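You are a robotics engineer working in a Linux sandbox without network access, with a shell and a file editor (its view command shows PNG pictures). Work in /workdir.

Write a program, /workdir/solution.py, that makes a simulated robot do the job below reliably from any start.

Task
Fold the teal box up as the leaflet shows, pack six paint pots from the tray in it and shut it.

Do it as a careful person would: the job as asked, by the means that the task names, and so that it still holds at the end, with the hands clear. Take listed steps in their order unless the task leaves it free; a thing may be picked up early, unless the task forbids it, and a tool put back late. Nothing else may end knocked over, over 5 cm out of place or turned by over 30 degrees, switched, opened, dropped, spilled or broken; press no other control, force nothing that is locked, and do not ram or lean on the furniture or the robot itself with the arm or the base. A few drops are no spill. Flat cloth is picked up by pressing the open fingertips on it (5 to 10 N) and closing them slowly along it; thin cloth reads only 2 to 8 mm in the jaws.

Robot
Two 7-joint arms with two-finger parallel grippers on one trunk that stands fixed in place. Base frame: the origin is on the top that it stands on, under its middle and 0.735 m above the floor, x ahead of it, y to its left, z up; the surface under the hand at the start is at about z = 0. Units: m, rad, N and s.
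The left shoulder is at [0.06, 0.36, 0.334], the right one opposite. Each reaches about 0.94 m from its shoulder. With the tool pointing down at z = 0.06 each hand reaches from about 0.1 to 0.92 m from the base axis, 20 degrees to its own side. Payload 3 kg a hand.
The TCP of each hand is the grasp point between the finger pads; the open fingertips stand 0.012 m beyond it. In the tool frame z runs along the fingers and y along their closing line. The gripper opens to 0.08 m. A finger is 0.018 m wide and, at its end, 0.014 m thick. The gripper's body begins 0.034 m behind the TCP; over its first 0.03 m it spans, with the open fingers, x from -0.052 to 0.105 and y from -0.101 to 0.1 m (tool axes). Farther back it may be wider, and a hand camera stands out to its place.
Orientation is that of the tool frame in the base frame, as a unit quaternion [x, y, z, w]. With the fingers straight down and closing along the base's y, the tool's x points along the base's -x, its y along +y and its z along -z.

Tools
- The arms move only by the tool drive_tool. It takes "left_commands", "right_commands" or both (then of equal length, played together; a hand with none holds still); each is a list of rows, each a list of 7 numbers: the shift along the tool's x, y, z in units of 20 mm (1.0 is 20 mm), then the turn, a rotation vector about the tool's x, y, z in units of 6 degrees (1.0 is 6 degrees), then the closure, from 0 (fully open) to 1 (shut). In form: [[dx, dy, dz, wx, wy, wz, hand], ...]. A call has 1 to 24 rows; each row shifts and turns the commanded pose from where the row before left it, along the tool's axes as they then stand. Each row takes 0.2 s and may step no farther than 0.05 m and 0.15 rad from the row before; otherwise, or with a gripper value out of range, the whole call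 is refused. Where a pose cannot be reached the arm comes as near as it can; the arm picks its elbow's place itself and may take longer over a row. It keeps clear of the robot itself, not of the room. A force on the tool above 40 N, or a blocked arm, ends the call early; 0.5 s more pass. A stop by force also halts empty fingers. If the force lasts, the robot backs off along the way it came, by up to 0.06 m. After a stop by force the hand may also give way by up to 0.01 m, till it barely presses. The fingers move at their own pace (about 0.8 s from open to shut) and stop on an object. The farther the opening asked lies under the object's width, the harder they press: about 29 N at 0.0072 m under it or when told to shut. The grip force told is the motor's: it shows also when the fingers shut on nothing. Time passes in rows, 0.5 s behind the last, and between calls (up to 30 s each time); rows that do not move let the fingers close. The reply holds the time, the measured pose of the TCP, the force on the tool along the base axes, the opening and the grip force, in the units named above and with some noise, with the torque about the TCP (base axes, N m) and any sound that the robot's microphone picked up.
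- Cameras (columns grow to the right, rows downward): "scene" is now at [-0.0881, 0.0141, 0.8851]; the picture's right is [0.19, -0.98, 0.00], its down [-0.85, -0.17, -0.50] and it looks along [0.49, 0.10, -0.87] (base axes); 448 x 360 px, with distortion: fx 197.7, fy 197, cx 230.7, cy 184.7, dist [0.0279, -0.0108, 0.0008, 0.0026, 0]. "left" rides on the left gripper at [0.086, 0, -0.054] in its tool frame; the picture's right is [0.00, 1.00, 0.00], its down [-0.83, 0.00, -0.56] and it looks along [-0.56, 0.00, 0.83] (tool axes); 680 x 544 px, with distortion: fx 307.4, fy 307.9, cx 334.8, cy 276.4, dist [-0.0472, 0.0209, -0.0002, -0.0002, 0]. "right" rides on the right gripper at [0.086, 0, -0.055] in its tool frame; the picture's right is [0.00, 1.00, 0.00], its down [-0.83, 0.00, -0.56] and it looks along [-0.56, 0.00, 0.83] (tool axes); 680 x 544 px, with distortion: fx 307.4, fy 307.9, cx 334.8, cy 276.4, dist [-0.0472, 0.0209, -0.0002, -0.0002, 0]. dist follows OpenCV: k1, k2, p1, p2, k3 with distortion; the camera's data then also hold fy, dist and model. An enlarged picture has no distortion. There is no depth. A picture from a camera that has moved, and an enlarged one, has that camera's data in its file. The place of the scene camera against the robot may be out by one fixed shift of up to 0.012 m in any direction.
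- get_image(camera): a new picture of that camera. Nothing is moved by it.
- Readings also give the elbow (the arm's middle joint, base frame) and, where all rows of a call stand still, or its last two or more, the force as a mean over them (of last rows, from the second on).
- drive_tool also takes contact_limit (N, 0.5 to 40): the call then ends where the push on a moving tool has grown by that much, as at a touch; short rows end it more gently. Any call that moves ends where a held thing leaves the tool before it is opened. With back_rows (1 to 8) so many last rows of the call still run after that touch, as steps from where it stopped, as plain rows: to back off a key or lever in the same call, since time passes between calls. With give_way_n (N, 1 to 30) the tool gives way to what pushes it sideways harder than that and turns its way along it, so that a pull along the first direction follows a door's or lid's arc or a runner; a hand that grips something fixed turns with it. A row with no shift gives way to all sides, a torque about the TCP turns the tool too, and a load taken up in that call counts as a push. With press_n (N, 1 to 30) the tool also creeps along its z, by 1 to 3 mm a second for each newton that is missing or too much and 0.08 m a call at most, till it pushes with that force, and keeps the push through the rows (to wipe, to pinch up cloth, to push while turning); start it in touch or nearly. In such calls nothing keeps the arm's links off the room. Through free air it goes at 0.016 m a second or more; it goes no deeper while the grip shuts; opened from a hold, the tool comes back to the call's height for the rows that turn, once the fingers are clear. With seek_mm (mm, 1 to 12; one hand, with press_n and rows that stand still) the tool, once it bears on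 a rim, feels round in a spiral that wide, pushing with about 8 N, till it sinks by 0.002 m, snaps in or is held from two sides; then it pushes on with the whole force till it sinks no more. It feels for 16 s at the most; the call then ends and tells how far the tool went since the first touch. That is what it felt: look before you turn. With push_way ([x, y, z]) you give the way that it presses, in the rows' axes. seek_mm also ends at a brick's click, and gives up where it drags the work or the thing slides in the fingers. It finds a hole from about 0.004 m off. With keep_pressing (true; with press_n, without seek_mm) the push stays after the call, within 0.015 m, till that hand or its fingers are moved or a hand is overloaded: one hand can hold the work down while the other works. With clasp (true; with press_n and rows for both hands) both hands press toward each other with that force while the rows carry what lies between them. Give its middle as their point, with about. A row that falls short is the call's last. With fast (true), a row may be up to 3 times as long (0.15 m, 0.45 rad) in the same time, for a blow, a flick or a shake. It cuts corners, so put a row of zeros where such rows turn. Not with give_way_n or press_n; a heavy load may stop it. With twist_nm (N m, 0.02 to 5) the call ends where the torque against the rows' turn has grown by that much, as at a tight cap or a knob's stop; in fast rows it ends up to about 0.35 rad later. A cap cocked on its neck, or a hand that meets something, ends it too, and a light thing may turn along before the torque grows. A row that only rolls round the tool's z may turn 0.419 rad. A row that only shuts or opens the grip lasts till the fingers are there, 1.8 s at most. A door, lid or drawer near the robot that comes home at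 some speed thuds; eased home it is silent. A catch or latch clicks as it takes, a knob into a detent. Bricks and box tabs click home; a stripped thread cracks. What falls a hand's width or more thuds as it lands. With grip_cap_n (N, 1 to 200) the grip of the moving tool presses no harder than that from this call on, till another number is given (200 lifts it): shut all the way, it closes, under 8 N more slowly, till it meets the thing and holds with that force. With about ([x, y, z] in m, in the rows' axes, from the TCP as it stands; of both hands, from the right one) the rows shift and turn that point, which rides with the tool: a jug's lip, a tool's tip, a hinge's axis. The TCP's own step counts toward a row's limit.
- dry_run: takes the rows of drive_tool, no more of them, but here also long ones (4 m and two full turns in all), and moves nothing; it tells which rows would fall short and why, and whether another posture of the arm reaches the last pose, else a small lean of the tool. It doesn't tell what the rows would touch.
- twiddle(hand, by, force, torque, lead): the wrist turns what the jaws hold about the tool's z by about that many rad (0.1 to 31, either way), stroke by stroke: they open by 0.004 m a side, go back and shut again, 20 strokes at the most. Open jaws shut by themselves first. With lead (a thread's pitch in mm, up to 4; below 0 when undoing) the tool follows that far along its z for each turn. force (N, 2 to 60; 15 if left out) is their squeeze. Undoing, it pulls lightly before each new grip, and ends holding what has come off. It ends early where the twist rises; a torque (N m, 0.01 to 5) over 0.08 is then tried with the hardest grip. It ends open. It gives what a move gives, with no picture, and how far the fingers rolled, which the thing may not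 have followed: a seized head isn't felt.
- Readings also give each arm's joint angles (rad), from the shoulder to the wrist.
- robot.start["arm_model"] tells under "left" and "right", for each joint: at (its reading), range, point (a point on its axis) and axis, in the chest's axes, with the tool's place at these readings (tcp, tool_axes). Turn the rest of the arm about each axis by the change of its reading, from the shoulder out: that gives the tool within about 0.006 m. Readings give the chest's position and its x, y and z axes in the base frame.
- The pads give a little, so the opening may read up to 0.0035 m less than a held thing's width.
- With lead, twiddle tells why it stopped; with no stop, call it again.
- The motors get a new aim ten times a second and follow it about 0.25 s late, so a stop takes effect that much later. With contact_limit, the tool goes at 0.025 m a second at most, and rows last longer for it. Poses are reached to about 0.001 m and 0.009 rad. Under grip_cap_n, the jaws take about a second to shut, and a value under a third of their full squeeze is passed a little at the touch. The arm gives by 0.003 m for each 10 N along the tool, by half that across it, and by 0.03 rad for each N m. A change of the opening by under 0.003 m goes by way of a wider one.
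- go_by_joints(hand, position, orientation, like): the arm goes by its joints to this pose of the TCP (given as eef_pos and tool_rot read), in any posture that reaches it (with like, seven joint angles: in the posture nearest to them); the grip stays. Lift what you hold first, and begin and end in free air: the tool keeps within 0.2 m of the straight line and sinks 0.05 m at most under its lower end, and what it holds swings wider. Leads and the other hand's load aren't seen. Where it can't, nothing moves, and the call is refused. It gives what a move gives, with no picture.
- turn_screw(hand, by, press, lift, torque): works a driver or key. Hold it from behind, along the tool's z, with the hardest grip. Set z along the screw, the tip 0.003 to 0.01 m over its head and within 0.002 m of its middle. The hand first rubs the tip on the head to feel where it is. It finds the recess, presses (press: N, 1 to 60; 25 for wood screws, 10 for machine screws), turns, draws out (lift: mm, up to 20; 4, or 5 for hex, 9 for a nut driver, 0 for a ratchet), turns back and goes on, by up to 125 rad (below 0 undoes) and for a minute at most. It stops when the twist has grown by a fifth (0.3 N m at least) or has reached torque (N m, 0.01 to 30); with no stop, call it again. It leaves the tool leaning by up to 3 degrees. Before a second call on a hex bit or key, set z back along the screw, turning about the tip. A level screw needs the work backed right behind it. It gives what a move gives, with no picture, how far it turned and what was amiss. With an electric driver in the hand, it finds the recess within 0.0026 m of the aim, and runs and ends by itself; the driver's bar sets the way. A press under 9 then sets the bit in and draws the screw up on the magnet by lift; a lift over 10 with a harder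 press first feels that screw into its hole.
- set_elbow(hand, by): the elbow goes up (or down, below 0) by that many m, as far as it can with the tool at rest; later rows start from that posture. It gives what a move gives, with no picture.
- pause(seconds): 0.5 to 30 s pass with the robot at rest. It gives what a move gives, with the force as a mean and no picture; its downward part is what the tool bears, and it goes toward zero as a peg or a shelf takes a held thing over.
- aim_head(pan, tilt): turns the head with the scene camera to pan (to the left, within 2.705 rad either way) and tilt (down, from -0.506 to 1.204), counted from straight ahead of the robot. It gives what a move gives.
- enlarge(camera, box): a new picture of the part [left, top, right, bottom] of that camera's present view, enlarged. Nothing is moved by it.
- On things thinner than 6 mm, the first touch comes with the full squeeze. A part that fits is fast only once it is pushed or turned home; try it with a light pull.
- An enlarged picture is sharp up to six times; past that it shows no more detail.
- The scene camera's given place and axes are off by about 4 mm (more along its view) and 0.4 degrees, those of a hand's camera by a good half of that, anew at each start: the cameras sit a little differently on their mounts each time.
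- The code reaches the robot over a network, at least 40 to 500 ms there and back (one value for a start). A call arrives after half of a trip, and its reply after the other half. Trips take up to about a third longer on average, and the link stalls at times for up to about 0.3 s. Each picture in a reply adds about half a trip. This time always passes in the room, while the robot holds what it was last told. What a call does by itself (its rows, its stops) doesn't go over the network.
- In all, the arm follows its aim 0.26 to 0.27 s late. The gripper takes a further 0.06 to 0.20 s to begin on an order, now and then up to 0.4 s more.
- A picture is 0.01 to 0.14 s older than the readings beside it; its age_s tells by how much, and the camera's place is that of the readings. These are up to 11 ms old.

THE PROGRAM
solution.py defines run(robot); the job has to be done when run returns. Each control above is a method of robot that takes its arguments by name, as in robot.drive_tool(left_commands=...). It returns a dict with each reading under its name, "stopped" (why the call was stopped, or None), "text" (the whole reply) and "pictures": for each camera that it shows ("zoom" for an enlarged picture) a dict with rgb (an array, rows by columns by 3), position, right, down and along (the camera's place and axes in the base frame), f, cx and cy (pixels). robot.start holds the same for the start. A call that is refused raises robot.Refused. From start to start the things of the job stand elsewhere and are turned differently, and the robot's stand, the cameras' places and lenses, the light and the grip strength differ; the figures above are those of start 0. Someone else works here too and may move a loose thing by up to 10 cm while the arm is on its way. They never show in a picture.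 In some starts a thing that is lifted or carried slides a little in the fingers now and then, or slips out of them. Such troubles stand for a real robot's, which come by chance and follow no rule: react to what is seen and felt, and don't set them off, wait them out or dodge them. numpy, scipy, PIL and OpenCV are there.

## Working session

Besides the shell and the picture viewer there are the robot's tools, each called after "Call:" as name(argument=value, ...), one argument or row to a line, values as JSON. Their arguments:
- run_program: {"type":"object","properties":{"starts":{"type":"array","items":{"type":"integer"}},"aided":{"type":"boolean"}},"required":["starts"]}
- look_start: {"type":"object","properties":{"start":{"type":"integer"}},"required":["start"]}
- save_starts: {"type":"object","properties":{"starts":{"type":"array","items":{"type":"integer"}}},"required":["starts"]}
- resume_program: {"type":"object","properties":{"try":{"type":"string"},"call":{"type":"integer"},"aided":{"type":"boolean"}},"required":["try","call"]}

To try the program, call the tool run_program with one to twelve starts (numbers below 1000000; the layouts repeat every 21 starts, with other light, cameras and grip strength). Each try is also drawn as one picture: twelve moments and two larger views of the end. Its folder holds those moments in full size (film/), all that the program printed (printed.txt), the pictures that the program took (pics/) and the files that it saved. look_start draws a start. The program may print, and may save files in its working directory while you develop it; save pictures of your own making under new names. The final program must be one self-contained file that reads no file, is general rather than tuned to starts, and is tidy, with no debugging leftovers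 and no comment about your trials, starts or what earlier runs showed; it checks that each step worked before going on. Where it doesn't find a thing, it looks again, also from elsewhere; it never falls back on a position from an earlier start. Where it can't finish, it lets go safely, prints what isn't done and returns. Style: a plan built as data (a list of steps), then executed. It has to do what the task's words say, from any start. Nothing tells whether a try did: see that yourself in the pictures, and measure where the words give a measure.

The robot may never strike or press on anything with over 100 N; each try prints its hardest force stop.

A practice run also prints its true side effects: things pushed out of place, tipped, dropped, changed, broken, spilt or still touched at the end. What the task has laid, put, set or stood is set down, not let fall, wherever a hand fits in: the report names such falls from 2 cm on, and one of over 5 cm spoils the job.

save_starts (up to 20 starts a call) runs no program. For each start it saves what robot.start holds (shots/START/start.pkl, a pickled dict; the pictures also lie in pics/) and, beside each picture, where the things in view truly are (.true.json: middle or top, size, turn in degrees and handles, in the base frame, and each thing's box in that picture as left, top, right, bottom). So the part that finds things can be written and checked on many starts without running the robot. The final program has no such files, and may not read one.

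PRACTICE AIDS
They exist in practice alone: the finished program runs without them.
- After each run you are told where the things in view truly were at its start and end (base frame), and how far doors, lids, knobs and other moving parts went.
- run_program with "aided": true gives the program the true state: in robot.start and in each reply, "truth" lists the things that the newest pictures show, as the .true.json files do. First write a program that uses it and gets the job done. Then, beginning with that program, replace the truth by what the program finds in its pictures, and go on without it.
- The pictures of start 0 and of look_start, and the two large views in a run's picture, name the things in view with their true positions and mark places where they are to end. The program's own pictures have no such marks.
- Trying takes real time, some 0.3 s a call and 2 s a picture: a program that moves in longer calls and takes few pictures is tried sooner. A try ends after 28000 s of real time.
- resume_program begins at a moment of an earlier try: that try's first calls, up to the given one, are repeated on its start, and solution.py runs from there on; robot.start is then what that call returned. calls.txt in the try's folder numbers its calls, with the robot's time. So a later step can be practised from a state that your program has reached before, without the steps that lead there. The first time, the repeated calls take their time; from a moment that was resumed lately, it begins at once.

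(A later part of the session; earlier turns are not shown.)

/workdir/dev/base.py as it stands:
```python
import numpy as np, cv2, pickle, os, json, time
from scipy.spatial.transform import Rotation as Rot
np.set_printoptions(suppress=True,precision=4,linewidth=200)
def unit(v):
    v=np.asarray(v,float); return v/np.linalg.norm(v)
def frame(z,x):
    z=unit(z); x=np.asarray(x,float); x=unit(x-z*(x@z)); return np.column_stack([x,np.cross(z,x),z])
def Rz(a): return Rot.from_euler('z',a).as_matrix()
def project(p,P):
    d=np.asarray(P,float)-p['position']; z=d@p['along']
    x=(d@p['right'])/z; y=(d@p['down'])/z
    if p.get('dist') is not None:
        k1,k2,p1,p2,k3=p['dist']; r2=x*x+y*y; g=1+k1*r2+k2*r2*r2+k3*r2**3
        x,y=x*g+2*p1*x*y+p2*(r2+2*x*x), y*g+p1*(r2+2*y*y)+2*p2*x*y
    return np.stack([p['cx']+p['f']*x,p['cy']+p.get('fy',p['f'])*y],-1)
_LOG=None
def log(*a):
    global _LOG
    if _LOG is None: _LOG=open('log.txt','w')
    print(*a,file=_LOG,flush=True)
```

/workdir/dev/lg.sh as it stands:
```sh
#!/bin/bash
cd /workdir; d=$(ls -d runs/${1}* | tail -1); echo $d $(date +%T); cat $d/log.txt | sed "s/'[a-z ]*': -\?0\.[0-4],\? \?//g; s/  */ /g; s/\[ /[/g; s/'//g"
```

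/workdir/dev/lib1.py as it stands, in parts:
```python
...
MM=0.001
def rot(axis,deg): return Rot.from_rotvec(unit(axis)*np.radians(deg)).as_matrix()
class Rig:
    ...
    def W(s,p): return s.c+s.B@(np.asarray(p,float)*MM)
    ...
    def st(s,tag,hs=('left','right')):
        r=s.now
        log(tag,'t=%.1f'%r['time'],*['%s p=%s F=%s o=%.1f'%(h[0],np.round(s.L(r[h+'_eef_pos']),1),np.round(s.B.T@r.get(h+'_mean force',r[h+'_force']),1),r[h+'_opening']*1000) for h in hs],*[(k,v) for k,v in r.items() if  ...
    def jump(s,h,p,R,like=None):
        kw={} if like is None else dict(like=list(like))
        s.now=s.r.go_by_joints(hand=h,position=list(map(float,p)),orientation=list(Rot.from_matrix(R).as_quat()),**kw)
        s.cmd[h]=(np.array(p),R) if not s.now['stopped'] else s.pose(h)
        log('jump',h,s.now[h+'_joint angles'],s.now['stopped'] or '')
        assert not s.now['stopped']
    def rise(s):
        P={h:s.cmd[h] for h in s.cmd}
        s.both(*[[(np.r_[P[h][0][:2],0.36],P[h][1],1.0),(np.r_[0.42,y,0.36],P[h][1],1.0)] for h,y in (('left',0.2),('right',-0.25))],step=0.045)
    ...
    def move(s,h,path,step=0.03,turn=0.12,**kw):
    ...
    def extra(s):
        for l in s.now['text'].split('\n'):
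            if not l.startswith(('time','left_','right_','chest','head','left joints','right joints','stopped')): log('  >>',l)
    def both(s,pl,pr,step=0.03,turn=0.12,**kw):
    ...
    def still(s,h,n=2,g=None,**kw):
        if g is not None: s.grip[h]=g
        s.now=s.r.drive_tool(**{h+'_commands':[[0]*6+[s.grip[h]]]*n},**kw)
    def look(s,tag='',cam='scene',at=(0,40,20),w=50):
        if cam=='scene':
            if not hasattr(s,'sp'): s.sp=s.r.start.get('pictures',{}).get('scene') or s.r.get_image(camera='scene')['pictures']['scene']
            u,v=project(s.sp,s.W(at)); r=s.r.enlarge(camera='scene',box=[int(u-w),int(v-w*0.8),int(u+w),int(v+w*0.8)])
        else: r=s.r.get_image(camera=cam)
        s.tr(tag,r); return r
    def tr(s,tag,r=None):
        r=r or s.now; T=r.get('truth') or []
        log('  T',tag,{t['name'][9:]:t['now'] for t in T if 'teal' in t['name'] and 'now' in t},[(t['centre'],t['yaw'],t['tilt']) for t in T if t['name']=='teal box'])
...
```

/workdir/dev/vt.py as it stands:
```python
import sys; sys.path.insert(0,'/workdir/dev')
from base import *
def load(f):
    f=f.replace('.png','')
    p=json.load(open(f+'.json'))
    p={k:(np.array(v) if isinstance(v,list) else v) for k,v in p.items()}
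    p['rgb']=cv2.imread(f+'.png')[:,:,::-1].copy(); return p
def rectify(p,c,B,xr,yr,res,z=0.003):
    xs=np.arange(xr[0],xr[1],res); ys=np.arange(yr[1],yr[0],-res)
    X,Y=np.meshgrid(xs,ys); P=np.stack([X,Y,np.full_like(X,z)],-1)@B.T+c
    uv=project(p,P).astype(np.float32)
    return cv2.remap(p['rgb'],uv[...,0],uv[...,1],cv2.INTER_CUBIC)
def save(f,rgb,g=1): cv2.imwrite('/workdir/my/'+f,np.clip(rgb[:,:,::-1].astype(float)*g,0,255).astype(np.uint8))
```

```bash
/workdir/dev/lg.sh
```

```text
runs/012_start14 15:53:15
[0.251 0.127 0. ]
hold t=27.5 l p=[9.9 65.9 15.2] F=[-4.2 -1.3 19. ] o=0.1 r p=[172. -60.6 101.9] F=[-0. 0. 0.2] o=0.0
[0.696, 0.309, 0.045, 2.885, 0.239, -0.051, -0.457]
above t=30.8 l p=[9.9 65.9 15.2] F=[-4.1 -1.4 20.1] o=0.1 r p=[166. -40.1 18.5] F=[-1. -0. -0.3] o=0.0
table t=33.9 l p=[10. 65.9 15.2] F=[-3.6 -1.5 18.8] o=0.1 r p=[165.4 -40.6 12.3] F=[1.6 -1.7 6.2] o=0.0
[-0.187, 0.709, 0.867, 2.492, -1.325, 0.538, -0.349]
 >> stops so far: 1, the hardest at 40 N
STOP stopped in row 3 (right hand): the force on the tool passed its limit at 40 N (the readings are from after the stop); the commanded pose is now the measured one
slide table t=35.1 r p=[165.3 -38.3 13.6] F=[0.7 1.1 0.3] o=0.0
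[-0.187, 0.709, 0.871, 2.489, -1.319, 0.539, -0.354]
 >> stops so far: 2, the hardest at 40 N
STOP stopped in row 4 (right hand): the force on the tool passed its limit at 40 N (the readings are from after the stop); the commanded pose is now the measured one
slide table t=37.0 r p=[165.2 -36.1 12.5] F=[-0. -0.6 0.4] o=0.0
[-0.183, 0.716, 0.869, 2.48, -1.312, 0.545, -0.363]
 >> stops so far: 3, the hardest at 40 N
STOP stopped in row 10 (right hand): the force on the tool passed its limit at 40 N (the readings are from after the stop); the commanded pose is now the measured one
slide table t=39.6 r p=[164.5 -19.8 12.2] F=[-0.1 -0.1 3.1] o=0.0
[-0.171, 0.738, 0.867, 2.436, -1.288, 0.564, -0.394]
 >> stops so far: 3, the hardest at 40 N
 >> stops so far: 3, the hardest at 40 N
 >> stops so far: 3, the hardest at 40 N
card t=45.4 l p=[9.9 65.8 15.2] F=[-4. 0.9 21.3] o=0.1 r p=[119.9 -39.9 15.2] F=[1.7 0.5 5.4] o=0.0
 >> stops so far: 3, the hardest at 40 N
slide card t=47.1 r p=[120. -31. 15.4] F=[1.8 -3.5 6.5] o=0.0
 >> stops so far: 3, the hardest at 40 N
slide card t=48.9 r p=[119.1 -21.5 15.3] F=[1.6 -4.7 7.2] o=0.0
 >> stops so far: 3, the hardest at 40 N
slide card t=50.6 r p=[119.4 -11.6 15.3] F=[1.3 -5.2 7.7] o=0.0
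 >> stops so far: 3, the hardest at 40 N
 >> stops so far: 3, the hardest at 40 N
low t=54.0 l p=[10.1 66. 15.2] F=[-4. 1.5 21.2] o=0.1 r p=[151.4 -40.3 12.7] F=[0.3 -0.2 -0.1] o=0.0
 >> stops so far: 3, the hardest at 40 N
 >> stops so far: 3, the hardest at 40 N
push 3.0 t=56.6 l p=[10.1 66. 15.2] F=[-4. 0.9 21.5] o=0.1 r p=[146.7 -40.8 12.9] F=[-0.1 0.3 0.2] o=0.0
 T {} [([0.251, 0.127, 0.002], -55.0, 0)]
 >> stops so far: 3, the hardest at 40 N
push 1.0 t=58.0 l p=[10.1 66. 15.2] F=[-4.1 0.9 21.5] o=0.1 r p=[144.5 -40.6 12.7] F=[-0.3 0.2 -0.2] o=0.0
 T {} [([0.251, 0.127, 0.002], -55.0, 0)]
 >> stops so far: 3, the hardest at 40 N
push -0.5 t=59.3 l p=[10.1 66. 15.2] F=[-4.3 0.7 21.7] o=0.1 r p=[143.8 -40.8 12.8] F=[2.3 0.6 0.5] o=0.0
 T {} [([0.251, 0.127, 0.002], -55.0, 0)]
 >> stops so far: 3, the hardest at 40 N
push -2.0 t=60.7 l p=[10.1 66. 15.2] F=[-4.2 0.8 21.4] o=0.1 r p=[143.9 -40.7 13. ] F=[4.2 0.5 0.3] o=0.0
 T {} [([0.251, 0.127, 0.002], -55.0, 0)]
 >> stops so far: 3, the hardest at 40 N
lift 4 t=62.4 l p=[10.1 66. 15.2] F=[-4.1 1. 21.5] o=0.1 r p=[143.5 -40.8 15.7] F=[6. -1.9 -0.6] o=0.0
 T {right side: 3.4, } [([0.251, 0.127, 0.002], -55.0, 0)]
 >> stops so far: 3, the hardest at 40 N
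lift 8 t=64.1 l p=[10.1 66. 15.2] F=[-4. 0.6 21.3] o=0.1 r p=[143.3 -40.5 19.5] F=[5.6 -1.3 -0.9] o=0.0
 T {right side: 6.7, } [([0.251, 0.127, 0.002], -55.0, 0)]
 >> stops so far: 3, the hardest at 40 N
lift 15 t=66.0 l p=[10. 65.7 15.2] F=[-4.9 0.4 21.5] o=0.1 r p=[139.1 -41.5 25.9] F=[4.9 -0.4 -0.7] o=0.0
 T {} [([0.251, 0.128, 0.002], -55.0, 0)]
 >> stops so far: 3, the hardest at 40 N
lift 25 t=68.3 l p=[10. 65.7 15.2] F=[-4.3 0.2 21.6] o=0.1 r p=[136.7 -41.3 33.6] F=[0. 0.1 0.3] o=0.0
 T {} [([0.251, 0.127, 0.002], -55.0, 0)]
 >> stops so far: 3, the hardest at 40 N
lift 35 t=70.6 l p=[10. 65.7 15.2] F=[-4.3 0.2 21.8] o=0.1 r p=[132.5 -40.7 41.2] F=[-0. -0. 0.1] o=0.0
 T {} [([0.251, 0.127, 0.002], -55.0, 0)]
 >> stops so far: 3, the hardest at 40 N
lift 45 t=73.0 l p=[10. 65.7 15.2] F=[-4.3 0.2 21.8] o=0.1 r p=[127. -40.2 47.1] F=[0.2 0. 0. ] o=0.0
 T {} [([0.251, 0.127, 0.002], -55.0, 0)]
 T b {} [([0.251, 0.127, 0.002], -55.0, 0)]
 T cam {} [([0.251, 0.127, 0.002], -55.0, 0)]
 >> stops so far: 3, the hardest at 40 N
off t=76.5 l p=[10.1 65.7 15.2] F=[-3.8 0.1 21.5] o=0.1 r p=[149.9 -40.4 48.9] F=[0.1 -0.2 -0. ] o=0.0
 T {} [([0.251, 0.127, 0.002], -55.0, 0)]
 T wait {} [([0.251, 0.127, 0.002], -55.0, 0)]
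 T wait {} [([0.251, 0.127, 0.002], -55.0, 0)]
 T wait {} [([0.251, 0.127, 0.002], -55.0, 0)]
```

```bash
cd /workdir && sed -i "s/'right joints','stopped'))/'right joints','stopped','stops so'))/" dev/lib1.py && cat > dev/e5.py <<'EOF'
def main(robot):
    g=Rig(robot); W=g.W; B=g.B
    RL=B@frame([0,0,-1],[-1,0,0]); H=np.array([10,65,0]); g.cmd['left']=(W(H+[0,0,8]),RL)
    RR=B@frame([0,0,-1],[1,0,0]); x0=134.5+9; Y=-40
    g.cmd['right']=(W([x0+8,Y,12.8]),RR)
    def arc(a,r,off):
        t=np.radians(a); return (W([84+r*np.cos(t)+off*np.sin(t)+9,Y,12.3+1.6+r*np.sin(t)-off*np.cos(t)]),RR)
    g.move('right',[arc(0,46,0.9)]*2,step=0.003); g.st('push')
    g.move('right',[arc(a,46,0.9) for a in range(5,51,5)],step=0.01); g.st('lift 50',['right']); g.tr('')
    g.still('right',3); g.st('still',['right']); g.tr('')
    g.move('right',[arc(50,75,0.9)]); g.tr('released'); g.look('b',at=(60,0,0),w=38)
    g.now=robot.pause(seconds=10); g.tr('wait')
    g.move('right',[arc(25,70,0.9),arc(2,65,0.9)])
    g.move('right',[arc(2,50,0.9)]+[arc(a,44,0.9) for a in range(5,41,5)],step=0.01); g.st('lift 40',['right']); g.tr('')
    for a in (50,60,70,80,90,80,70,60,50,40,30):
        g.move('right',[arc(a,44,1.6)]*5,step=0.004); g.st('at %d'%a,['right']); g.tr('')
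    g.look('b',at=(60,0,0),w=38); g.look('cam',cam='right')
EOF
cat dev/base.py dev/lib1.py dev/e5.py > solution.py; grep " 54.0" runs/012*/calls.txt
```

```text
24 54.0 s drive_tool
```

Call:
resume_program(
  try="012_start14",
  call=24,
  aided=true,
)

```text
start 14: the program ran to its end; ended at 98 s after 22 calls; force stops 3, the hardest at 40 N; side effects: paint box is still touched; paint box back is still touched; picture: runs/013_start14/film.png
truly, at the start (base frame, m): teal box middle [0.185, 0.128, 0.002], turned -68.0 degrees; paint pot middle [0.113, -0.247, 0.018], turned -165.0 degrees; teal box inside top [0.187, 0.129, 0.003], turned -68.0 degrees; paint pot middle [0.169, -0.102, 0.018], turned 165.0 degrees; paint pot middle [0.181, -0.241, 0.018], turned -179.0 degrees; paint pot middle [0.101, -0.108, 0.018], turned 179.0 degrees; paint pot middle [0.107, -0.178, 0.018], turned 167.0 degrees; paint pot middle [0.175, -0.171, 0.018], turned -167.0 degrees; box leaflet middle [0.628, 0.021, 0.133], turned -98.0 degrees; teal box right lid wing middle [0.41, 0.113, 0.002], turned to 0.0 degrees (shut 90.0, open 0.0); teal box right back ear middle [0.321, 0.065, 0.002], turned to 0.0 degrees (shut 90.0, open 0.0); teal box lid flap middle [0.455, 0.239, 0.002], turned to 0.0 degrees (shut 90.0, open 0.0); teal box lid middle [0.369, 0.204, 0.002], turned to 0.0 degrees (shut 90.0, open 0.0); teal box right side middle [0.227, 0.027, 0.002], turned to -0.0 degrees (shut 90.0, open 0.0)
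truly, at the end (base frame, m): teal box middle [0.25, 0.129, 0.002], turned -56.0 degrees; paint pot middle [0.113, -0.247, 0.018], turned -165.0 degrees; paint pot middle [0.169, -0.102, 0.018], turned 165.0 degrees; paint pot middle [0.181, -0.241, 0.018], turned -179.0 degrees; paint pot middle [0.101, -0.108, 0.018], turned 179.0 degrees; paint pot middle [0.107, -0.178, 0.018], turned 167.0 degrees; paint pot middle [0.175, -0.171, 0.018], turned -167.0 degrees; teal box back wall middle [0.335, 0.186, 0.002], turned to 0.1 degrees (shut 90.0, open 0.0); teal box right side middle [0.311, 0.038, 0.006], turned to 10.1 degrees (shut 90.0, open 0.0); teal box right front ear middle [0.225, -0.019, 0.006], turned to 0.2 degrees (shut 90.0, open 0.0); teal box right back ear middle [0.395, 0.095, 0.006], turned to 0.2 degrees (shut 90.0, open 0.0); teal box left back ear middle [0.274, 0.277, 0.002], turned to 0.2 degrees (shut 90.0, open 0.0); teal box lid middle [0.416, 0.239, 0.002], turned to -0.1 degrees (shut 90.0, open 0.0); teal box left side middle [0.19, 0.22, 0.002], turned to 0.1 degrees (shut 90.0, open 0.0); teal box front wall middle [0.165, 0.072, 0.002], turned to -0.0 degrees (shut 90.0, open 0.0); teal box right lid wing middle [0.474, 0.159, 0.002], turned to 0.1 degrees (shut 90.0, open 0.0)
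truly, parts that move: teal box right lid wing turns from 90 (shut) to 0 (open) degrees: 0 at the start, 0 to 0.2 on the way, 0.1 at the end; teal box right back ear turns from 90 (shut) to 0 (open) degrees: 0 at the start, 0 to 0.2 on the way, 0.2 at the end; teal box lid flap turns from 90 (shut) to 0 (open) degrees: 0 at the start, 0 to 0 on the way, 0 at the end; teal box lid turns from 90 (shut) to 0 (open) degrees: 0 at the start, -0.1 to 0 on the way, -0.1 at the end; teal box right side turns from 90 (shut) to 0 (open) degrees: -0 at the start, -0 to 32 on the way, 10.1 at the end; teal box back wall turns from 90 (shut) to 0 (open) degrees: -0 at the start, -0 to 0.1 on the way, 0.1 at the end; teal box left back ear turns from 90 (shut) to 0 (open) degrees: 0.2 at the start, 0.2 to 0.2 on the way, 0.2 at the end; teal box left side turns from 90 (shut) to 0 (open) degrees: 0.1 at the start, 0.1 to 0.1 on the way, 0.1 at the end
```

```bash
/workdir/dev/lg.sh
```

```text
runs/013_start14 15:55:37
push t=56.0 l p=[9.6 66.2 15.1] F=[-4.3 1.5 21.2] o=0.0 r p=[142. -41.7 12.5] F=[11.2 -3.9 1.5] o=0.3
lift 50 t=58.7 r p=[122.5 -41.1 49. ] F=[0.4 -0.3 -0.1] o=0.2
 T {right side: 2.8, } [([0.251, 0.129, 0.002], -56.0, 0)]
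still t=60.0 r p=[122.5 -41. 48.8] F=[0.1 0.2 0.2] o=0.2
 T {right side: 2.8, } [([0.251, 0.129, 0.002], -56.0, 0)]
 T released {right side: 2.8, } [([0.251, 0.128, 0.002], -56.0, 0)]
 T b {right side: 2.8, } [([0.251, 0.128, 0.002], -56.0, 0)]
 T wait {right side: 2.8, } [([0.251, 0.128, 0.002], -56.0, 0)]
lift 40 t=76.4 r p=[131.4 -40.5 41.7] F=[12.2 -3.4 2.9] o=0.2
 T {right side: 32.0, } [([0.25, 0.13, 0.001], -56.0, 0)]
at 50 t=78.3 r p=[122.6 -40.8 46.2] F=[0.2 -0.1 0.2] o=0.2
 T {right side: 10.1, } [([0.25, 0.13, 0.002], -56.0, 0)]
at 60 t=80.2 r p=[116.4 -40.9 50.2] F=[0. 0.2 0.2] o=0.2
 T {right side: 10.1, } [([0.25, 0.129, 0.002], -56.0, 0)]
at 70 t=82.1 r p=[110.4 -40.7 54.8] F=[-0. -0.1 0. ] o=0.2
 T {right side: 10.1, } [([0.25, 0.129, 0.002], -56.0, 0)]
at 80 t=84.0 r p=[102.5 -40.8 55.9] F=[0. 0.3 -0. ] o=0.2
 T {right side: 10.1, } [([0.25, 0.129, 0.002], -56.0, 0)]
at 90 t=85.9 r p=[95.2 -41.2 57.4] F=[-0. -0. -0.1] o=0.2
 T {right side: 10.1, } [([0.25, 0.129, 0.002], -56.0, 0)]
at 80 t=87.8 r p=[102.4 -40.5 56.2] F=[-0.2 -0.1 0.2] o=0.2
 T {right side: 10.1, } [([0.25, 0.129, 0.002], -56.0, 0)]
at 70 t=89.8 r p=[109.1 -40.9 53.9] F=[0.2 0.1 0. ] o=0.2
 T {right side: 10.1, } [([0.25, 0.129, 0.002], -56.0, 0)]
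at 60 t=91.7 r p=[115.8 -40.7 51.2] F=[0.1 0. 0. ] o=0.2
 T {right side: 10.1, } [([0.25, 0.129, 0.002], -56.0, 0)]
at 50 t=93.6 r p=[122.4 -40.4 46.7] F=[0.3 0. -0.2] o=0.2
 T {right side: 10.1, } [([0.25, 0.129, 0.002], -56.0, 0)]
at 40 t=95.5 r p=[127.5 -40.4 40.9] F=[-0.1 -0. -0.1] o=0.2
 T {right side: 10.1, } [([0.25, 0.129, 0.002], -56.0, 0)]
at 30 t=97.4 r p=[131.9 -40.5 35. ] F=[-0. 0.1 0.2] o=0.2
 T {right side: 10.1, } [([0.25, 0.129, 0.002], -56.0, 0)]
 T b {right side: 10.1, } [([0.25, 0.129, 0.002], -56.0, 0)]
 T cam {right side: 10.1, } [([0.25, 0.129, 0.002], -56.0, 0)]
```

```bash
cd /workdir && cat > dev/e6.py <<'EOF'
def main(robot):
    g=Rig(robot); W=g.W; B=g.B
    RL=B@frame([0,0,-1],[-1,0,0]); H=np.array([0,105,0])
    g.move('left',[(g.cmd['left'][0]+[0,0,0.01],RL),(W(H+[0,0,24]),RL)])
    g.move('left',[(W(H+[0,0,8]),RL)]*2,step=0.002); g.st('hold')
    RR=B@rot([0,1,0],20)@frame([0,0,-1],[1,0,0]); Y=-45
    def tip(x,z): return (W([x,Y,z])-RR@np.array([-8,0,11])*MM,RR)
    def arc(a,r,off=1.6):
        t=np.radians(a); return tip(84+r*np.cos(t)+off*np.sin(t),1.6+r*np.sin(t)-off*np.cos(t))
    g.move('right',[tip(150,40),tip(145,8)]); g.st('low',['right'])
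    g.move('right',[tip(131,8)]+[arc(a,r) for a,r in ((14,46),(20,45),(25,44),(30,43),(35,42))],step=0.004); g.st('lift',['right']); g.tr('')
    for a in (45,15,60,25,75,90,40,105,120,60,135,70):
        g.move('right',[arc((a+getattr(g,'a',35))/2,41)]+[arc(a,41)]*5,step=0.006); g.a=a; g.st('at %d'%a,['right']); g.tr('')
        if a in (40,60,70): g.look('',cam='right')
    g.move('right',[tip(170,60)]); g.look('b',at=(60,0,0),w=38)
    for i in range(2):
        g.now=robot.pause(seconds=30); g.tr('wait')
EOF
cat dev/base.py dev/lib1.py dev/e6.py > solution.py; tail -1 runs/013*/calls.txt
```

```text
46 97.9 s get_image
```

Call:
resume_program(
  try="013_start14",
  call=44,
  aided=true,
)

```text
start 14: the program ran to its end; ended at 202 s after 25 calls; force stops 1, the hardest at 47 N; side effects: paint box back is still touched; picture: runs/014_start14/film.png
truly, at the start (base frame, m): teal box middle [0.185, 0.128, 0.002], turned -68.0 degrees; paint pot middle [0.113, -0.247, 0.018], turned -165.0 degrees; teal box inside top [0.187, 0.129, 0.003], turned -68.0 degrees; paint pot middle [0.169, -0.102, 0.018], turned 165.0 degrees; paint pot middle [0.181, -0.241, 0.018], turned -179.0 degrees; paint pot middle [0.101, -0.108, 0.018], turned 179.0 degrees; paint pot middle [0.107, -0.178, 0.018], turned 167.0 degrees; paint pot middle [0.175, -0.171, 0.018], turned -167.0 degrees; box leaflet middle [0.628, 0.021, 0.133], turned -98.0 degrees; teal box right lid wing middle [0.41, 0.113, 0.002], turned to 0.0 degrees (shut 90.0, open 0.0); teal box right back ear middle [0.321, 0.065, 0.002], turned to 0.0 degrees (shut 90.0, open 0.0); teal box lid flap middle [0.455, 0.239, 0.002], turned to 0.0 degrees (shut 90.0, open 0.0);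 teal box lid middle [0.369, 0.204, 0.002], turned to 0.0 degrees (shut 90.0, open 0.0); teal box right side middle [0.227, 0.027, 0.002], turned to -0.0 degrees (shut 90.0, open 0.0)
truly, at the end (base frame, m): teal box middle [0.245, 0.145, 0.002], turned -60.0 degrees; paint pot middle [0.113, -0.247, 0.018], turned -165.0 degrees; teal box inside top [0.247, 0.146, 0.003], turned -60.0 degrees; paint pot middle [0.169, -0.102, 0.018], turned 165.0 degrees; paint pot middle [0.181, -0.241, 0.018], turned -179.0 degrees; paint pot middle [0.101, -0.108, 0.018], turned 179.0 degrees; paint pot middle [0.107, -0.178, 0.018], turned 167.0 degrees; paint pot middle [0.175, -0.171, 0.018], turned -167.0 degrees; teal box back wall middle [0.334, 0.195, 0.002], turned to 0.0 degrees (shut 90.0, open 0.0); teal box lid middle [0.419, 0.243, 0.002], turned to -0.0 degrees (shut 90.0, open 0.0); teal box right back ear middle [0.388, 0.1, 0.007], turned to 0.8 degrees (shut 90.0, open 0.0); teal box right side middle [0.299, 0.05, 0.007], turned to 11.7 degrees (shut 90.0, open 0.0); teal box left back ear middle [0.28, 0.29, 0.002], turned to 0.7 degrees (shut 90.0, open 0.0); teal box right front ear middle [0.21, -0.001, 0.007], turned to 0.1 degrees (shut 90.0, open 0.0); teal box right lid wing middle [0.47, 0.159, 0.002], turned to 0.1 degrees (shut 90.0, open 0.0); teal box left lid wing middle [0.372, 0.331, 0.002], turned to 0.1 degrees (shut 90.0, open 0.0)
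truly, parts that move: teal box right lid wing turns from 90 (shut) to 0 (open) degrees: 0 at the start, 0 to 0.1 on the way, 0.1 at the end; teal box right back ear turns from 90 (shut) to 0 (open) degrees: 0 at the start, 0 to 4 on the way, 0.8 at the end; teal box lid flap turns from 90 (shut) to 0 (open) degrees: 0 at the start, 0 to 0 on the way, 0 at the end; teal box lid turns from 90 (shut) to 0 (open) degrees: 0 at the start, -0.1 to 0.3 on the way, -0 at the end; teal box right side turns from 90 (shut) to 0 (open) degrees: -0 at the start, -0 to 32 on the way, 11.7 at the end; teal box back wall turns from 90 (shut) to 0 (open) degrees: 0.1 at the start, 0 to 5.3 on the way, 0 at the end; teal box right front ear turns from 90 (shut) to 0 (open) degrees: 0.2 at the start, 0.1 to 0.2 on the way, 0.1 at the end; teal box left back ear turns from 90 (shut) to 0 (open) degrees: 0.2 at the start, 0.2 to 5 on the way, 0.7 at the end
```

```bash
/workdir/dev/lg.sh
```

```text
runs/014_start14 16:01:12
STOP stopped in row 9 (left hand): the force on the tool passed its limit at 47 N (the readings are from after the stop); the commanded pose is now the measured one
hold t=101.1 l p=[-0.9 104.9 15.7] F=[-0.1 0.3 -1. ] o=0.0 r p=[134.8 -38.4 35.1] F=[-0.3 -0.6 0.2] o=0.2
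low t=102.8 r p=[156.9 -46.6 15.8] F=[-0.6 0.3 0.4] o=0.2
lift t=105.5 r p=[131.4 -45.6 32. ] F=[2.5 -1.5 -1.1] o=0.2
 T {back wall: 4.0, right side: 18.4, right back ear: 2.7, left back ear: 3.7, } [([0.246, 0.14, 0.007], -59.0, 4)]
at 45 t=107.4 r p=[125.6 -45.3 36.5] F=[2.2 -1.9 -0.6] o=0.2
 T {back wall: 5.3, right side: 20.5, right back ear: 4.0, left back ear: 5.0, } [([0.246, 0.145, 0.009], -60.0, 6)]
at 15 t=109.7 r p=[135.5 -44.5 18.4] F=[-0. 0. 0.2] o=0.2
 T {right side: 11.8, right back ear: 0.9, left back ear: 0.8, } [([0.245, 0.145, 0.002], -60.0, 0)]
at 60 t=112.5 r p=[116.3 -45.5 44.1] F=[-0.2 -0. 0. ] o=0.2
 T {right side: 11.8, right back ear: 0.9, left back ear: 0.8, } [([0.245, 0.145, 0.002], -60.0, 0)]
 T {right side: 11.8, right back ear: 0.9, left back ear: 0.8, } [([0.245, 0.145, 0.002], -60.0, 0)]
at 25 t=115.5 r p=[133. -44.5 24.1] F=[-0.2 -0.2 0.2] o=0.2
 T {right side: 11.8, right back ear: 0.8, left back ear: 0.8, } [([0.245, 0.145, 0.002], -60.0, 0)]
at 75 t=118.3 r p=[107.7 -44.8 48.2] F=[-0.1 0.1 -0.2] o=0.2
 T {right side: 11.8, right back ear: 0.8, left back ear: 0.8, } [([0.245, 0.145, 0.002], -60.0, 0)]
at 90 t=120.3 r p=[96.4 -45.2 49.7] F=[0.3 -0.1 0.2] o=0.2
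 T {right side: 11.8, right back ear: 0.8, left back ear: 0.8, } [([0.245, 0.145, 0.002], -60.0, 0)]
at 40 t=123.0 r p=[127.9 -44.5 34. ] F=[0.2 -0.1 0.1] o=0.2
 T {right side: 11.8, right back ear: 0.8, left back ear: 0.8, } [([0.245, 0.145, 0.002], -60.0, 0)]
 T {right side: 11.8, right back ear: 0.8, left back ear: 0.8, } [([0.245, 0.145, 0.002], -60.0, 0)]
at 105 t=126.4 r p=[86.5 -44.6 49. ] F=[0.1 0.1 -0.3] o=0.2
 T {right side: 11.8, right back ear: 0.8, left back ear: 0.7, } [([0.245, 0.145, 0.002], -60.0, 0)]
at 120 t=128.3 r p=[76.7 -45.4 46. ] F=[0.1 -0. -0.1] o=0.2
 T {right side: 11.8, right back ear: 0.8, left back ear: 0.7, } [([0.245, 0.145, 0.002], -60.0, 0)]
at 60 t=131.4 r p=[117.9 -45.4 43.9] F=[0.2 -0.2 -0.1] o=0.2
 T {right side: 11.8, right back ear: 0.8, left back ear: 0.7, } [([0.245, 0.145, 0.002], -60.0, 0)]
 T {right side: 11.8, right back ear: 0.8, left back ear: 0.7, } [([0.245, 0.145, 0.002], -60.0, 0)]
at 135 t=135.3 r p=[67.7 -44.8 39.8] F=[0.1 0. 0.2] o=0.2
 T {right side: 11.8, right back ear: 0.8, left back ear: 0.7, } [([0.245, 0.145, 0.002], -60.0, 0)]
at 70 t=138.4 r p=[111.6 -44.6 47.2] F=[0.3 0.2 -0.1] o=0.2
 T {right side: 11.8, right back ear: 0.8, left back ear: 0.7, } [([0.245, 0.145, 0.002], -60.0, 0)]
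 T {right side: 11.8, right back ear: 0.8, left back ear: 0.7, } [([0.245, 0.145, 0.002], -60.0, 0)]
 T b {right back ear: 0.8, right side: 11.8, left back ear: 0.7, } [([0.245, 0.145, 0.002], -60.0, 0)]
 T wait {right back ear: 0.8, right side: 11.8, left back ear: 0.7, } [([0.245, 0.145, 0.002], -60.0, 0)]
 T wait {right back ear: 0.8, right side: 11.7, left back ear: 0.7, } [([0.245, 0.145, 0.002], -60.0, 0)]
```

```bash
cd /workdir && python3 - <<'EOF'
s=open('dev/lib1.py').read()
s=s.replace("    stops=0\n","""    stops=0
    def press(s,h,p,R,depth=0.007):
        up=np.array([0,0,1.])
        s.move(h,[(p+0.006*up,R)]); s.move(h,[(p+0.0025*up,R)],step=0.002)
        for k in range(3):
            if s.move(h,[(p+z*MM*up,R) for z in np.r_[np.arange(2 if k==0 else 0,-1.6,-0.5),np.arange(-2.5,-depth/MM,-1.5),-depth/MM]]): break
        s.st('press',[h]); assert s.now[h+'_force'][2]>8
""")
open('dev/lib1.py','w').write(s)
s=open('dev/e6.py').read()
s=s.replace("g.move('left',[(W(H+[0,0,8]),RL)]*2,step=0.002); g.st('hold')","g.press('left',W(H+[0,0,15.3]),RL)")
s=s.replace("if a in (40,60,70): g.look('',cam='right')","").replace("range(2)","range(1)").replace("seconds=30","seconds=15")
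open('dev/e6.py','w').write(s)
EOF
cat dev/base.py dev/lib1.py dev/e6.py > solution.py
```

```text
(no output)
```

Call:
resume_program(
  try="013_start14",
  call=44,
  aided=true,
)

```text
start 14: the program ran to its end; ended at 160 s after 23 calls; force stops 1, the hardest at 45 N; side effects: paint box back is still touched; picture: runs/015_start14/film.png
truly, at the start (base frame, m): teal box middle [0.185, 0.128, 0.002], turned -68.0 degrees; paint pot middle [0.113, -0.247, 0.018], turned -165.0 degrees; teal box inside top [0.187, 0.129, 0.003], turned -68.0 degrees; paint pot middle [0.169, -0.102, 0.018], turned 165.0 degrees; paint pot middle [0.181, -0.241, 0.018], turned -179.0 degrees; paint pot middle [0.101, -0.108, 0.018], turned 179.0 degrees; paint pot middle [0.107, -0.178, 0.018], turned 167.0 degrees; paint pot middle [0.175, -0.171, 0.018], turned -167.0 degrees; box leaflet middle [0.628, 0.021, 0.133], turned -98.0 degrees; teal box right lid wing middle [0.41, 0.113, 0.002], turned to 0.0 degrees (shut 90.0, open 0.0); teal box right back ear middle [0.321, 0.065, 0.002], turned to 0.0 degrees (shut 90.0, open 0.0); teal box lid flap middle [0.455, 0.239, 0.002], turned to 0.0 degrees (shut 90.0, open 0.0); teal box lid middle [0.369, 0.204, 0.002], turned to 0.0 degrees (shut 90.0, open 0.0); teal box right side middle [0.227, 0.027, 0.002], turned to -0.0 degrees (shut 90.0, open 0.0)
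truly, at the end (base frame, m): teal box middle [0.249, 0.132, 0.002], turned -58.0 degrees; paint pot middle [0.113, -0.247, 0.018], turned -165.0 degrees; teal box inside top [0.25, 0.133, 0.003], turned -58.0 degrees; paint pot middle [0.169, -0.102, 0.018], turned 165.0 degrees; paint pot middle [0.181, -0.241, 0.018], turned -179.0 degrees; paint pot middle [0.101, -0.108, 0.018], turned 179.0 degrees; paint pot middle [0.107, -0.178, 0.018], turned 167.0 degrees; paint pot middle [0.175, -0.171, 0.018], turned -167.0 degrees; teal box back wall middle [0.336, 0.186, 0.001], turned to -0.0 degrees (shut 90.0, open 0.0); teal box right back ear middle [0.385, 0.106, 0.025], turned to 0.2 degrees (shut 90.0, open 0.0); teal box lid middle [0.418, 0.237, 0.002], turned to 0.3 degrees (shut 90.0, open 0.0); teal box left back ear middle [0.277, 0.279, 0.002], turned to 1.0 degrees (shut 90.0, open 0.0); teal box right side middle [0.298, 0.052, 0.025], turned to 67.5 degrees (shut 90.0, open 0.0); teal box right front ear middle [0.211, -0.002, 0.025], turned to 0.1 degrees (shut 90.0, open 0.0); teal box left lid wing middle [0.369, 0.323, 0.002], turned to 0.1 degrees (shut 90.0, open 0.0); teal box right lid wing middle [0.473, 0.155, 0.002], turned to 0.2 degrees (shut 90.0, open 0.0)
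truly, parts that move: teal box right lid wing turns from 90 (shut) to 0 (open) degrees: 0 at the start, 0 to 0.2 on the way, 0.2 at the end; teal box right back ear turns from 90 (shut) to 0 (open) degrees: 0 at the start, 0 to 0.2 on the way, 0.2 at the end; teal box lid flap turns from 90 (shut) to 0 (open) degrees: 0 at the start, 0 to 0 on the way, 0 at the end; teal box lid turns from 90 (shut) to 0 (open) degrees: 0 at the start, -0.1 to 0.3 on the way, 0.3 at the end; teal box right side turns from 90 (shut) to 0 (open) degrees: -0 at the start, -0 to 128.1 on the way, 67.5 at the end; teal box back wall turns from 90 (shut) to 0 (open) degrees: 0.1 at the start, 0 to 0.3 on the way, -0 at the end; teal box right front ear turns from 90 (shut) to 0 (open) degrees: 0.2 at the start, 0.1 to 0.2 on the way, 0.1 at the end; teal box left back ear turns from 90 (shut) to 0 (open) degrees: 0.2 at the start, 0.2 to 1 on the way, 1 at the end
```

```bash
/workdir/dev/lg.sh | sed 's/[a-z]* back ear: [0-9.]*, //g'
```

```text
runs/015_start14 16:03:55
STOP stopped in row 12 (left hand): the force on the tool passed its limit at 45 N (the readings are from after the stop); the commanded pose is now the measured one
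press t=106.1 l p=[-0.7 104.6 14.9] F=[-5.2 -1.7 25.7] o=0.0
low t=107.8 r p=[156.8 -43.9 15.4] F=[-0.6 -0.4 0.5] o=0.2
lift t=110.5 r p=[133.4 -44.9 33. ] F=[9.1 -3.1 1.8] o=0.2
 T {right side: 33.7, } [([0.249, 0.132, 0.002], -58.0, 0)]
at 45 t=112.5 r p=[127.5 -44.2 37.2] F=[7.7 -1. 1.9] o=0.2
 T {right side: 43.3, } [([0.249, 0.132, 0.002], -58.0, 0)]
at 15 t=114.8 r p=[137.1 -44.6 18.5] F=[3.9 -0.1 0.5] o=0.2
 T {right side: 20.7, } [([0.249, 0.132, 0.002], -58.0, 0)]
at 60 t=117.5 r p=[117.8 -44.5 43.5] F=[3.3 0.8 -0.6] o=0.3
 T {right side: 56.5, } [([0.249, 0.132, 0.002], -58.0, 0)]
at 25 t=120.4 r p=[133.5 -44.7 24.7] F=[1.7 0.2 0.3] o=0.2
 T {right side: 29.4, } [([0.249, 0.132, 0.002], -58.0, 0)]
at 75 t=123.1 r p=[108.5 -44. 48.5] F=[3.2 1.6 -0.9] o=0.2
 T {right side: 68.5, } [([0.249, 0.132, 0.002], -58.0, 0)]
at 90 t=125.0 r p=[98.1 -44.2 50.6] F=[3.5 1.2 -0.1] o=0.1
 T {right side: 82.6, } [([0.249, 0.132, 0.002], -58.0, 0)]
at 40 t=127.8 r p=[128. -45.2 34.1] F=[0.2 0.2 -0.3] o=0.1
 T {right side: 41.5, } [([0.249, 0.132, 0.002], -58.0, 0)]
at 105 t=130.8 r p=[87.9 -44.2 49.4] F=[4. 0.7 -0.7] o=0.2
 T {right side: 96.9, } [([0.249, 0.132, 0.002], -58.0, 0)]
at 120 t=132.8 r p=[77.6 -45.1 45.7] F=[2.7 1.8 2.8] o=0.0
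 T {right side: 113.2, } [([0.249, 0.132, 0.002], -58.0, 0)]
at 60 t=135.9 r p=[117.2 -44.9 44.4] F=[0. 0. -0.1] o=0.0
 T {right side: 58.6, } [([0.249, 0.132, 0.002], -58.0, 0)]
at 135 t=139.4 r p=[69.9 -45.1 39.8] F=[2.7 2. 2.2] o=0.0
 T {right side: 128.1, } [([0.249, 0.132, 0.002], -58.0, 0)]
at 70 t=142.6 r p=[112. -45.5 46.6] F=[0. -0.1 -0.1] o=0.3
 T {right side: 67.5, } [([0.249, 0.132, 0.002], -58.0, 0)]
 T b {right side: 67.5, } [([0.249, 0.132, 0.002], -58.0, 0)]
 T wait {right side: 67.5, } [([0.249, 0.132, 0.002], -58.0, 0)]
```

```bash
cd /workdir
mkdir -p src && cat > src/20_arm.py <<'EOF'
# ---------------------------------------------------------------- arm kinematics and shape

HAND_BALLS = np.array(                      # x, y, z, radius in the tool frame, mm
    [[0, y, z, 26] for y in (-78, -39, 0, 39, 78) for z in (-57, -80)]
    + [[-35, 0, -56, 22], [-35, 0, -74, 22], [92, 0, -63, 22], [60, 0, -82, 15], [0, -60, -128, 30],
       [0, 70, -105, 20], [0, 0, -125, 46], [0, 0, -165, 47], [0, 0, -207, 48], [0, 0, -250, 46]]) * MM


class ArmModel:
    """Kinematics of one arm for whole batches of joint angles, and its shape as a set of balls."""

    def __init__(self, model, chest):
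        self.at = np.array(model["at"])
        self.low, self.high = np.array(model["range"]).T
        self.points = np.array(model["point"]) + chest
        self.axes = np.array([unit(a) for a in model["axis"]])
        self.tcp = np.array(model["tcp"]) + chest
        self.tool = np.array(model["tool_axes"]).T
        self.cross = np.array([np.cross(np.eye(3), a) for a in self.axes])
        shoulder, _, upper, elbow, wrist = self.points[:5]
        up = unit(upper - shoulder)
        fore = self.axes[4] * np.sign(self.axes[4] @ (wrist - elbow))
        knuckle = self.tcp - 0.207 * self.tool[:, 2]
        balls = [(0, shoulder + s * self.axes[1], 0.066) for s in (-0.065, 0, 0.065)]
        balls += [(0, shoulder - 0.04 * self.axes[1] - 0.07 * UP, 0.064)]
        balls += [(1, shoulder + 0.04 * self.axes[1] + 0.07 * up, 0.064)]
        balls += [(2, shoulder + s * up, 0.062) for s in (0.13, 0.19, 0.25)]
        balls += [(3, elbow + s * self.axes[3], 0.062) for s in (-0.055, 0, 0.055)]
        balls += [(4, wrist - s * fore, 0.06) for s in (0.32, 0.27, 0.22)]
        balls += [(4, wrist - s * fore + o * self.axes[5], r) for s, o, r in
                  ((0.17, 0.04, 0.045), (0.125, 0.075, 0.035), (0.075, 0.085, 0.037), (0, 0.075, 0.055), (0, 0, 0.055))]
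        balls += [(5, (wrist + knuckle) / 2, 0.05)]
        balls += [(6, self.tcp + self.tool @ b[:3], b[3]) for b in HAND_BALLS]
        self.link, self.centre, self.radius = (np.array(column) for column in zip(*balls))

    def links(self, q):
        """Rotation and shift of each link against the reference posture."""
        R, t = np.broadcast_to(np.eye(3), (len(q), 3, 3)), np.zeros((len(q), 3))
        turns, shifts = [], []
        for i, (K, point) in enumerate(zip(self.cross, self.points)):
            angle = (q[:, i] - self.at[i])[:, None, None]
            fixed = R @ point + t
            R = R @ (np.eye(3) + np.sin(angle) * K + (1 - np.cos(angle)) * (K @ K))
            t = fixed - R @ point
            turns.append(R)
            shifts.append(t)
        return np.stack(turns, 1), np.stack(shifts, 1)

    def tool_pose(self, q):
        R, t = self.links(q)
        return R[:, 6] @ self.tcp + t[:, 6], R[:, 6] @ self.tool

    def balls(self, q):
        R, t = self.links(q)
        return np.einsum("nkij,kj->nki", R[:, self.link], self.centre) + t[:, self.link]
EOF
cat > dev/t3.py <<'EOF'
import sys; sys.path.insert(0,'dev')
from vt import *
MM=0.001; UP=np.array([0,0,1.])
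exec(open('src/20_arm.py').read())
ims=[]
for i in (5,1):
    s=pickle.load(open(f'shots/{i}/start.pkl','rb')); p=s['pictures']['scene']; k=2
    im=cv2.resize(p['rgb'],None,fx=k,fy=k,interpolation=cv2.INTER_CUBIC)
    for h in ('left','right'):
        A=ArmModel(s['arm_model'][h],np.array([0,0,0.334]))
        X=A.balls(np.array([s[h+'_joint angles']]))[0]
        for x,r in zip(X,A.radius):
            v=unit(x-p['position']); a=unit(np.cross(v,UP)); b=np.cross(v,a)
            pts=[x+r*(a*np.cos(t)+b*np.sin(t)) for t in np.linspace(0,6.28,20)]
            cv2.polylines(im,[(project(p,pts)*k).astype(np.int32)],True,(255,255,0),1)
    ims.append(im)
save('a.jpg',np.hstack(ims))
EOF
python3 dev/t3.py
```

```text
(no output)
```

View /workdir/my/a.jpg

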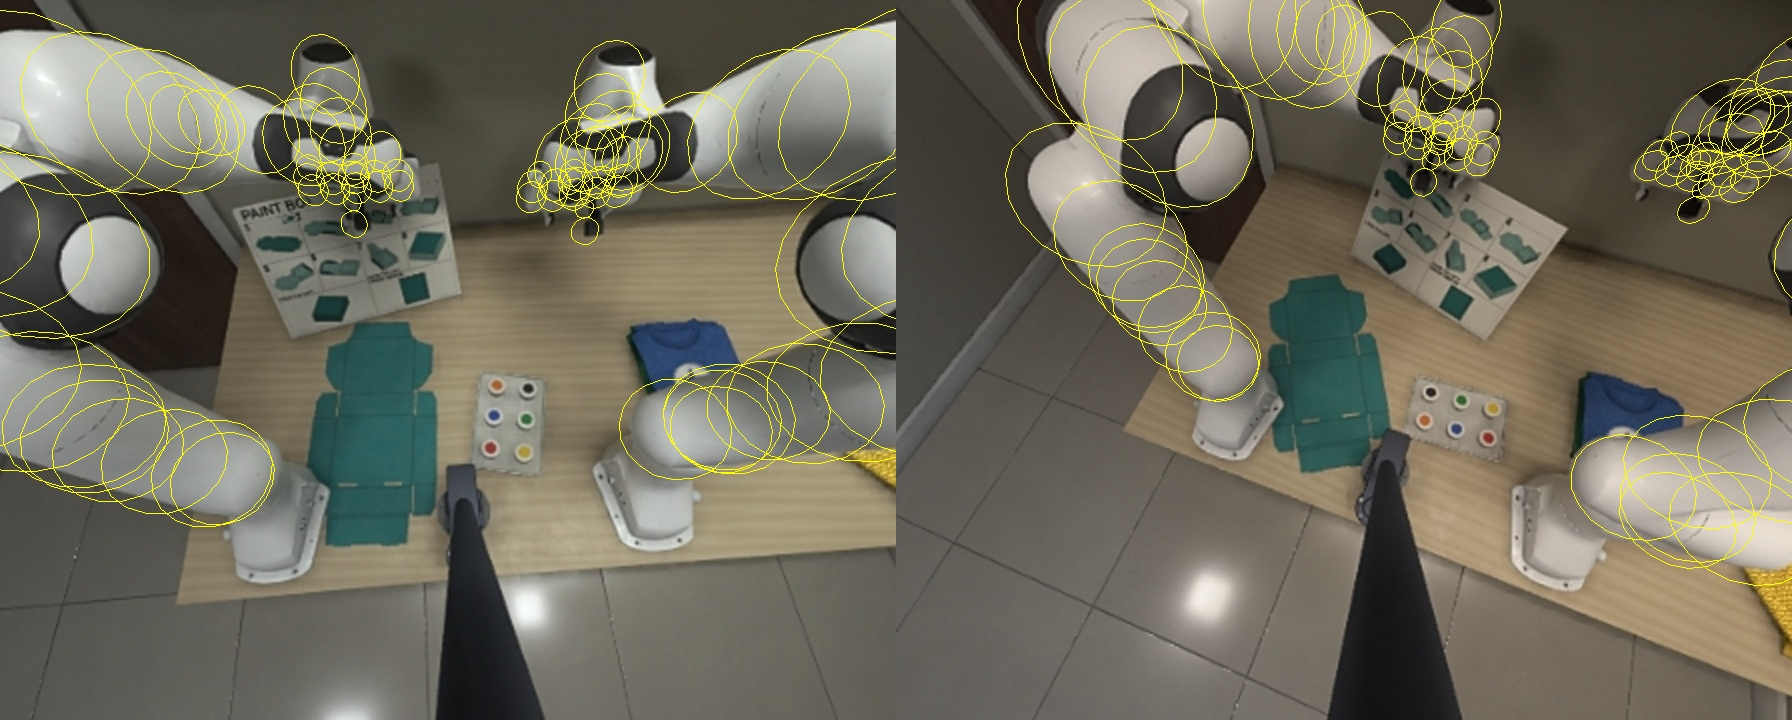

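```bash
cd /workdir && cat > dev/e7.py <<'EOF'
def main(robot):
    g=Rig(robot); g.rise(); Q={}
    def cam(h,pos,at,x=(0,0,1)):
        R=frame(np.array(at)-pos,x)@Rot.from_euler('y',np.radians(34)).as_matrix()
        try: g.jump(h,np.array(pos)-R@[0.086,0,-0.054],R)
        except robot.Refused as e: log('refused',pos); return
        g.still(h,1,0.0)
        r=robot.get_image(camera=h); Q[len(Q)]=(r['pictures'][h],g.now['left_joint angles'],g.now['right_joint angles'])
    cam('right',[0.45,-0.2,0.3],[0.1,0.2,0.1])
    cam('right',[0.3,-0.15,0.25],[0.0,0.2,0.0])
    cam('right',[0.45,-0.33,0.33],[0.55,0.2,0.3])
    cam('left',[0.4,0.22,0.3],[0.0,-0.1,0.15])
    cam('left',[0.4,0.3,0.4],[0.45,-0.3,0.35])
    robot.aim_head(pan=0,tilt=0.6); Q[len(Q)]=(robot.get_image(camera='scene')['pictures']['scene'],g.now['left_joint angles'],g.now['right_joint angles'])
    pickle.dump((Q,robot.start['arm_model']),open('q.pkl','wb'))
    # how near may the hands come
    RL=frame([0,0,-1],[0,1,0]); RR=frame([0,0,-1],[0,-1,0])
    g.jump('left',np.array([0.38,0.15,0.3]),RL); g.jump('right',np.array([0.38,-0.15,0.3]),RR)
    log(robot.dry_run(right_commands=[[-14,0,0,0,0,0,0]])['text'])
    RL=frame([0,0,-1],[-1,0,0])
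    g.jump('left',np.array([0.38,0.15,0.3]),RL); g.jump('right',np.array([0.38,-0.15,0.3]),RL)
    log(robot.dry_run(right_commands=[[0,14,0,0,0,0,0]])['text'])
    g.move('right',[(np.array([0.38,-0.35,0.3]),RL)]);g.move('left',[(np.array([0.38,0.0,0.15]),RL)])
    log(robot.dry_run(left_commands=[[19,0,0,0,0,0,0]])['text'])
    log(robot.dry_run(left_commands=[[16,18,0,0,0,0,0]])['text'])
EOF
cat dev/base.py dev/lib1.py dev/e7.py > solution.py
```

```text
(no output)
```

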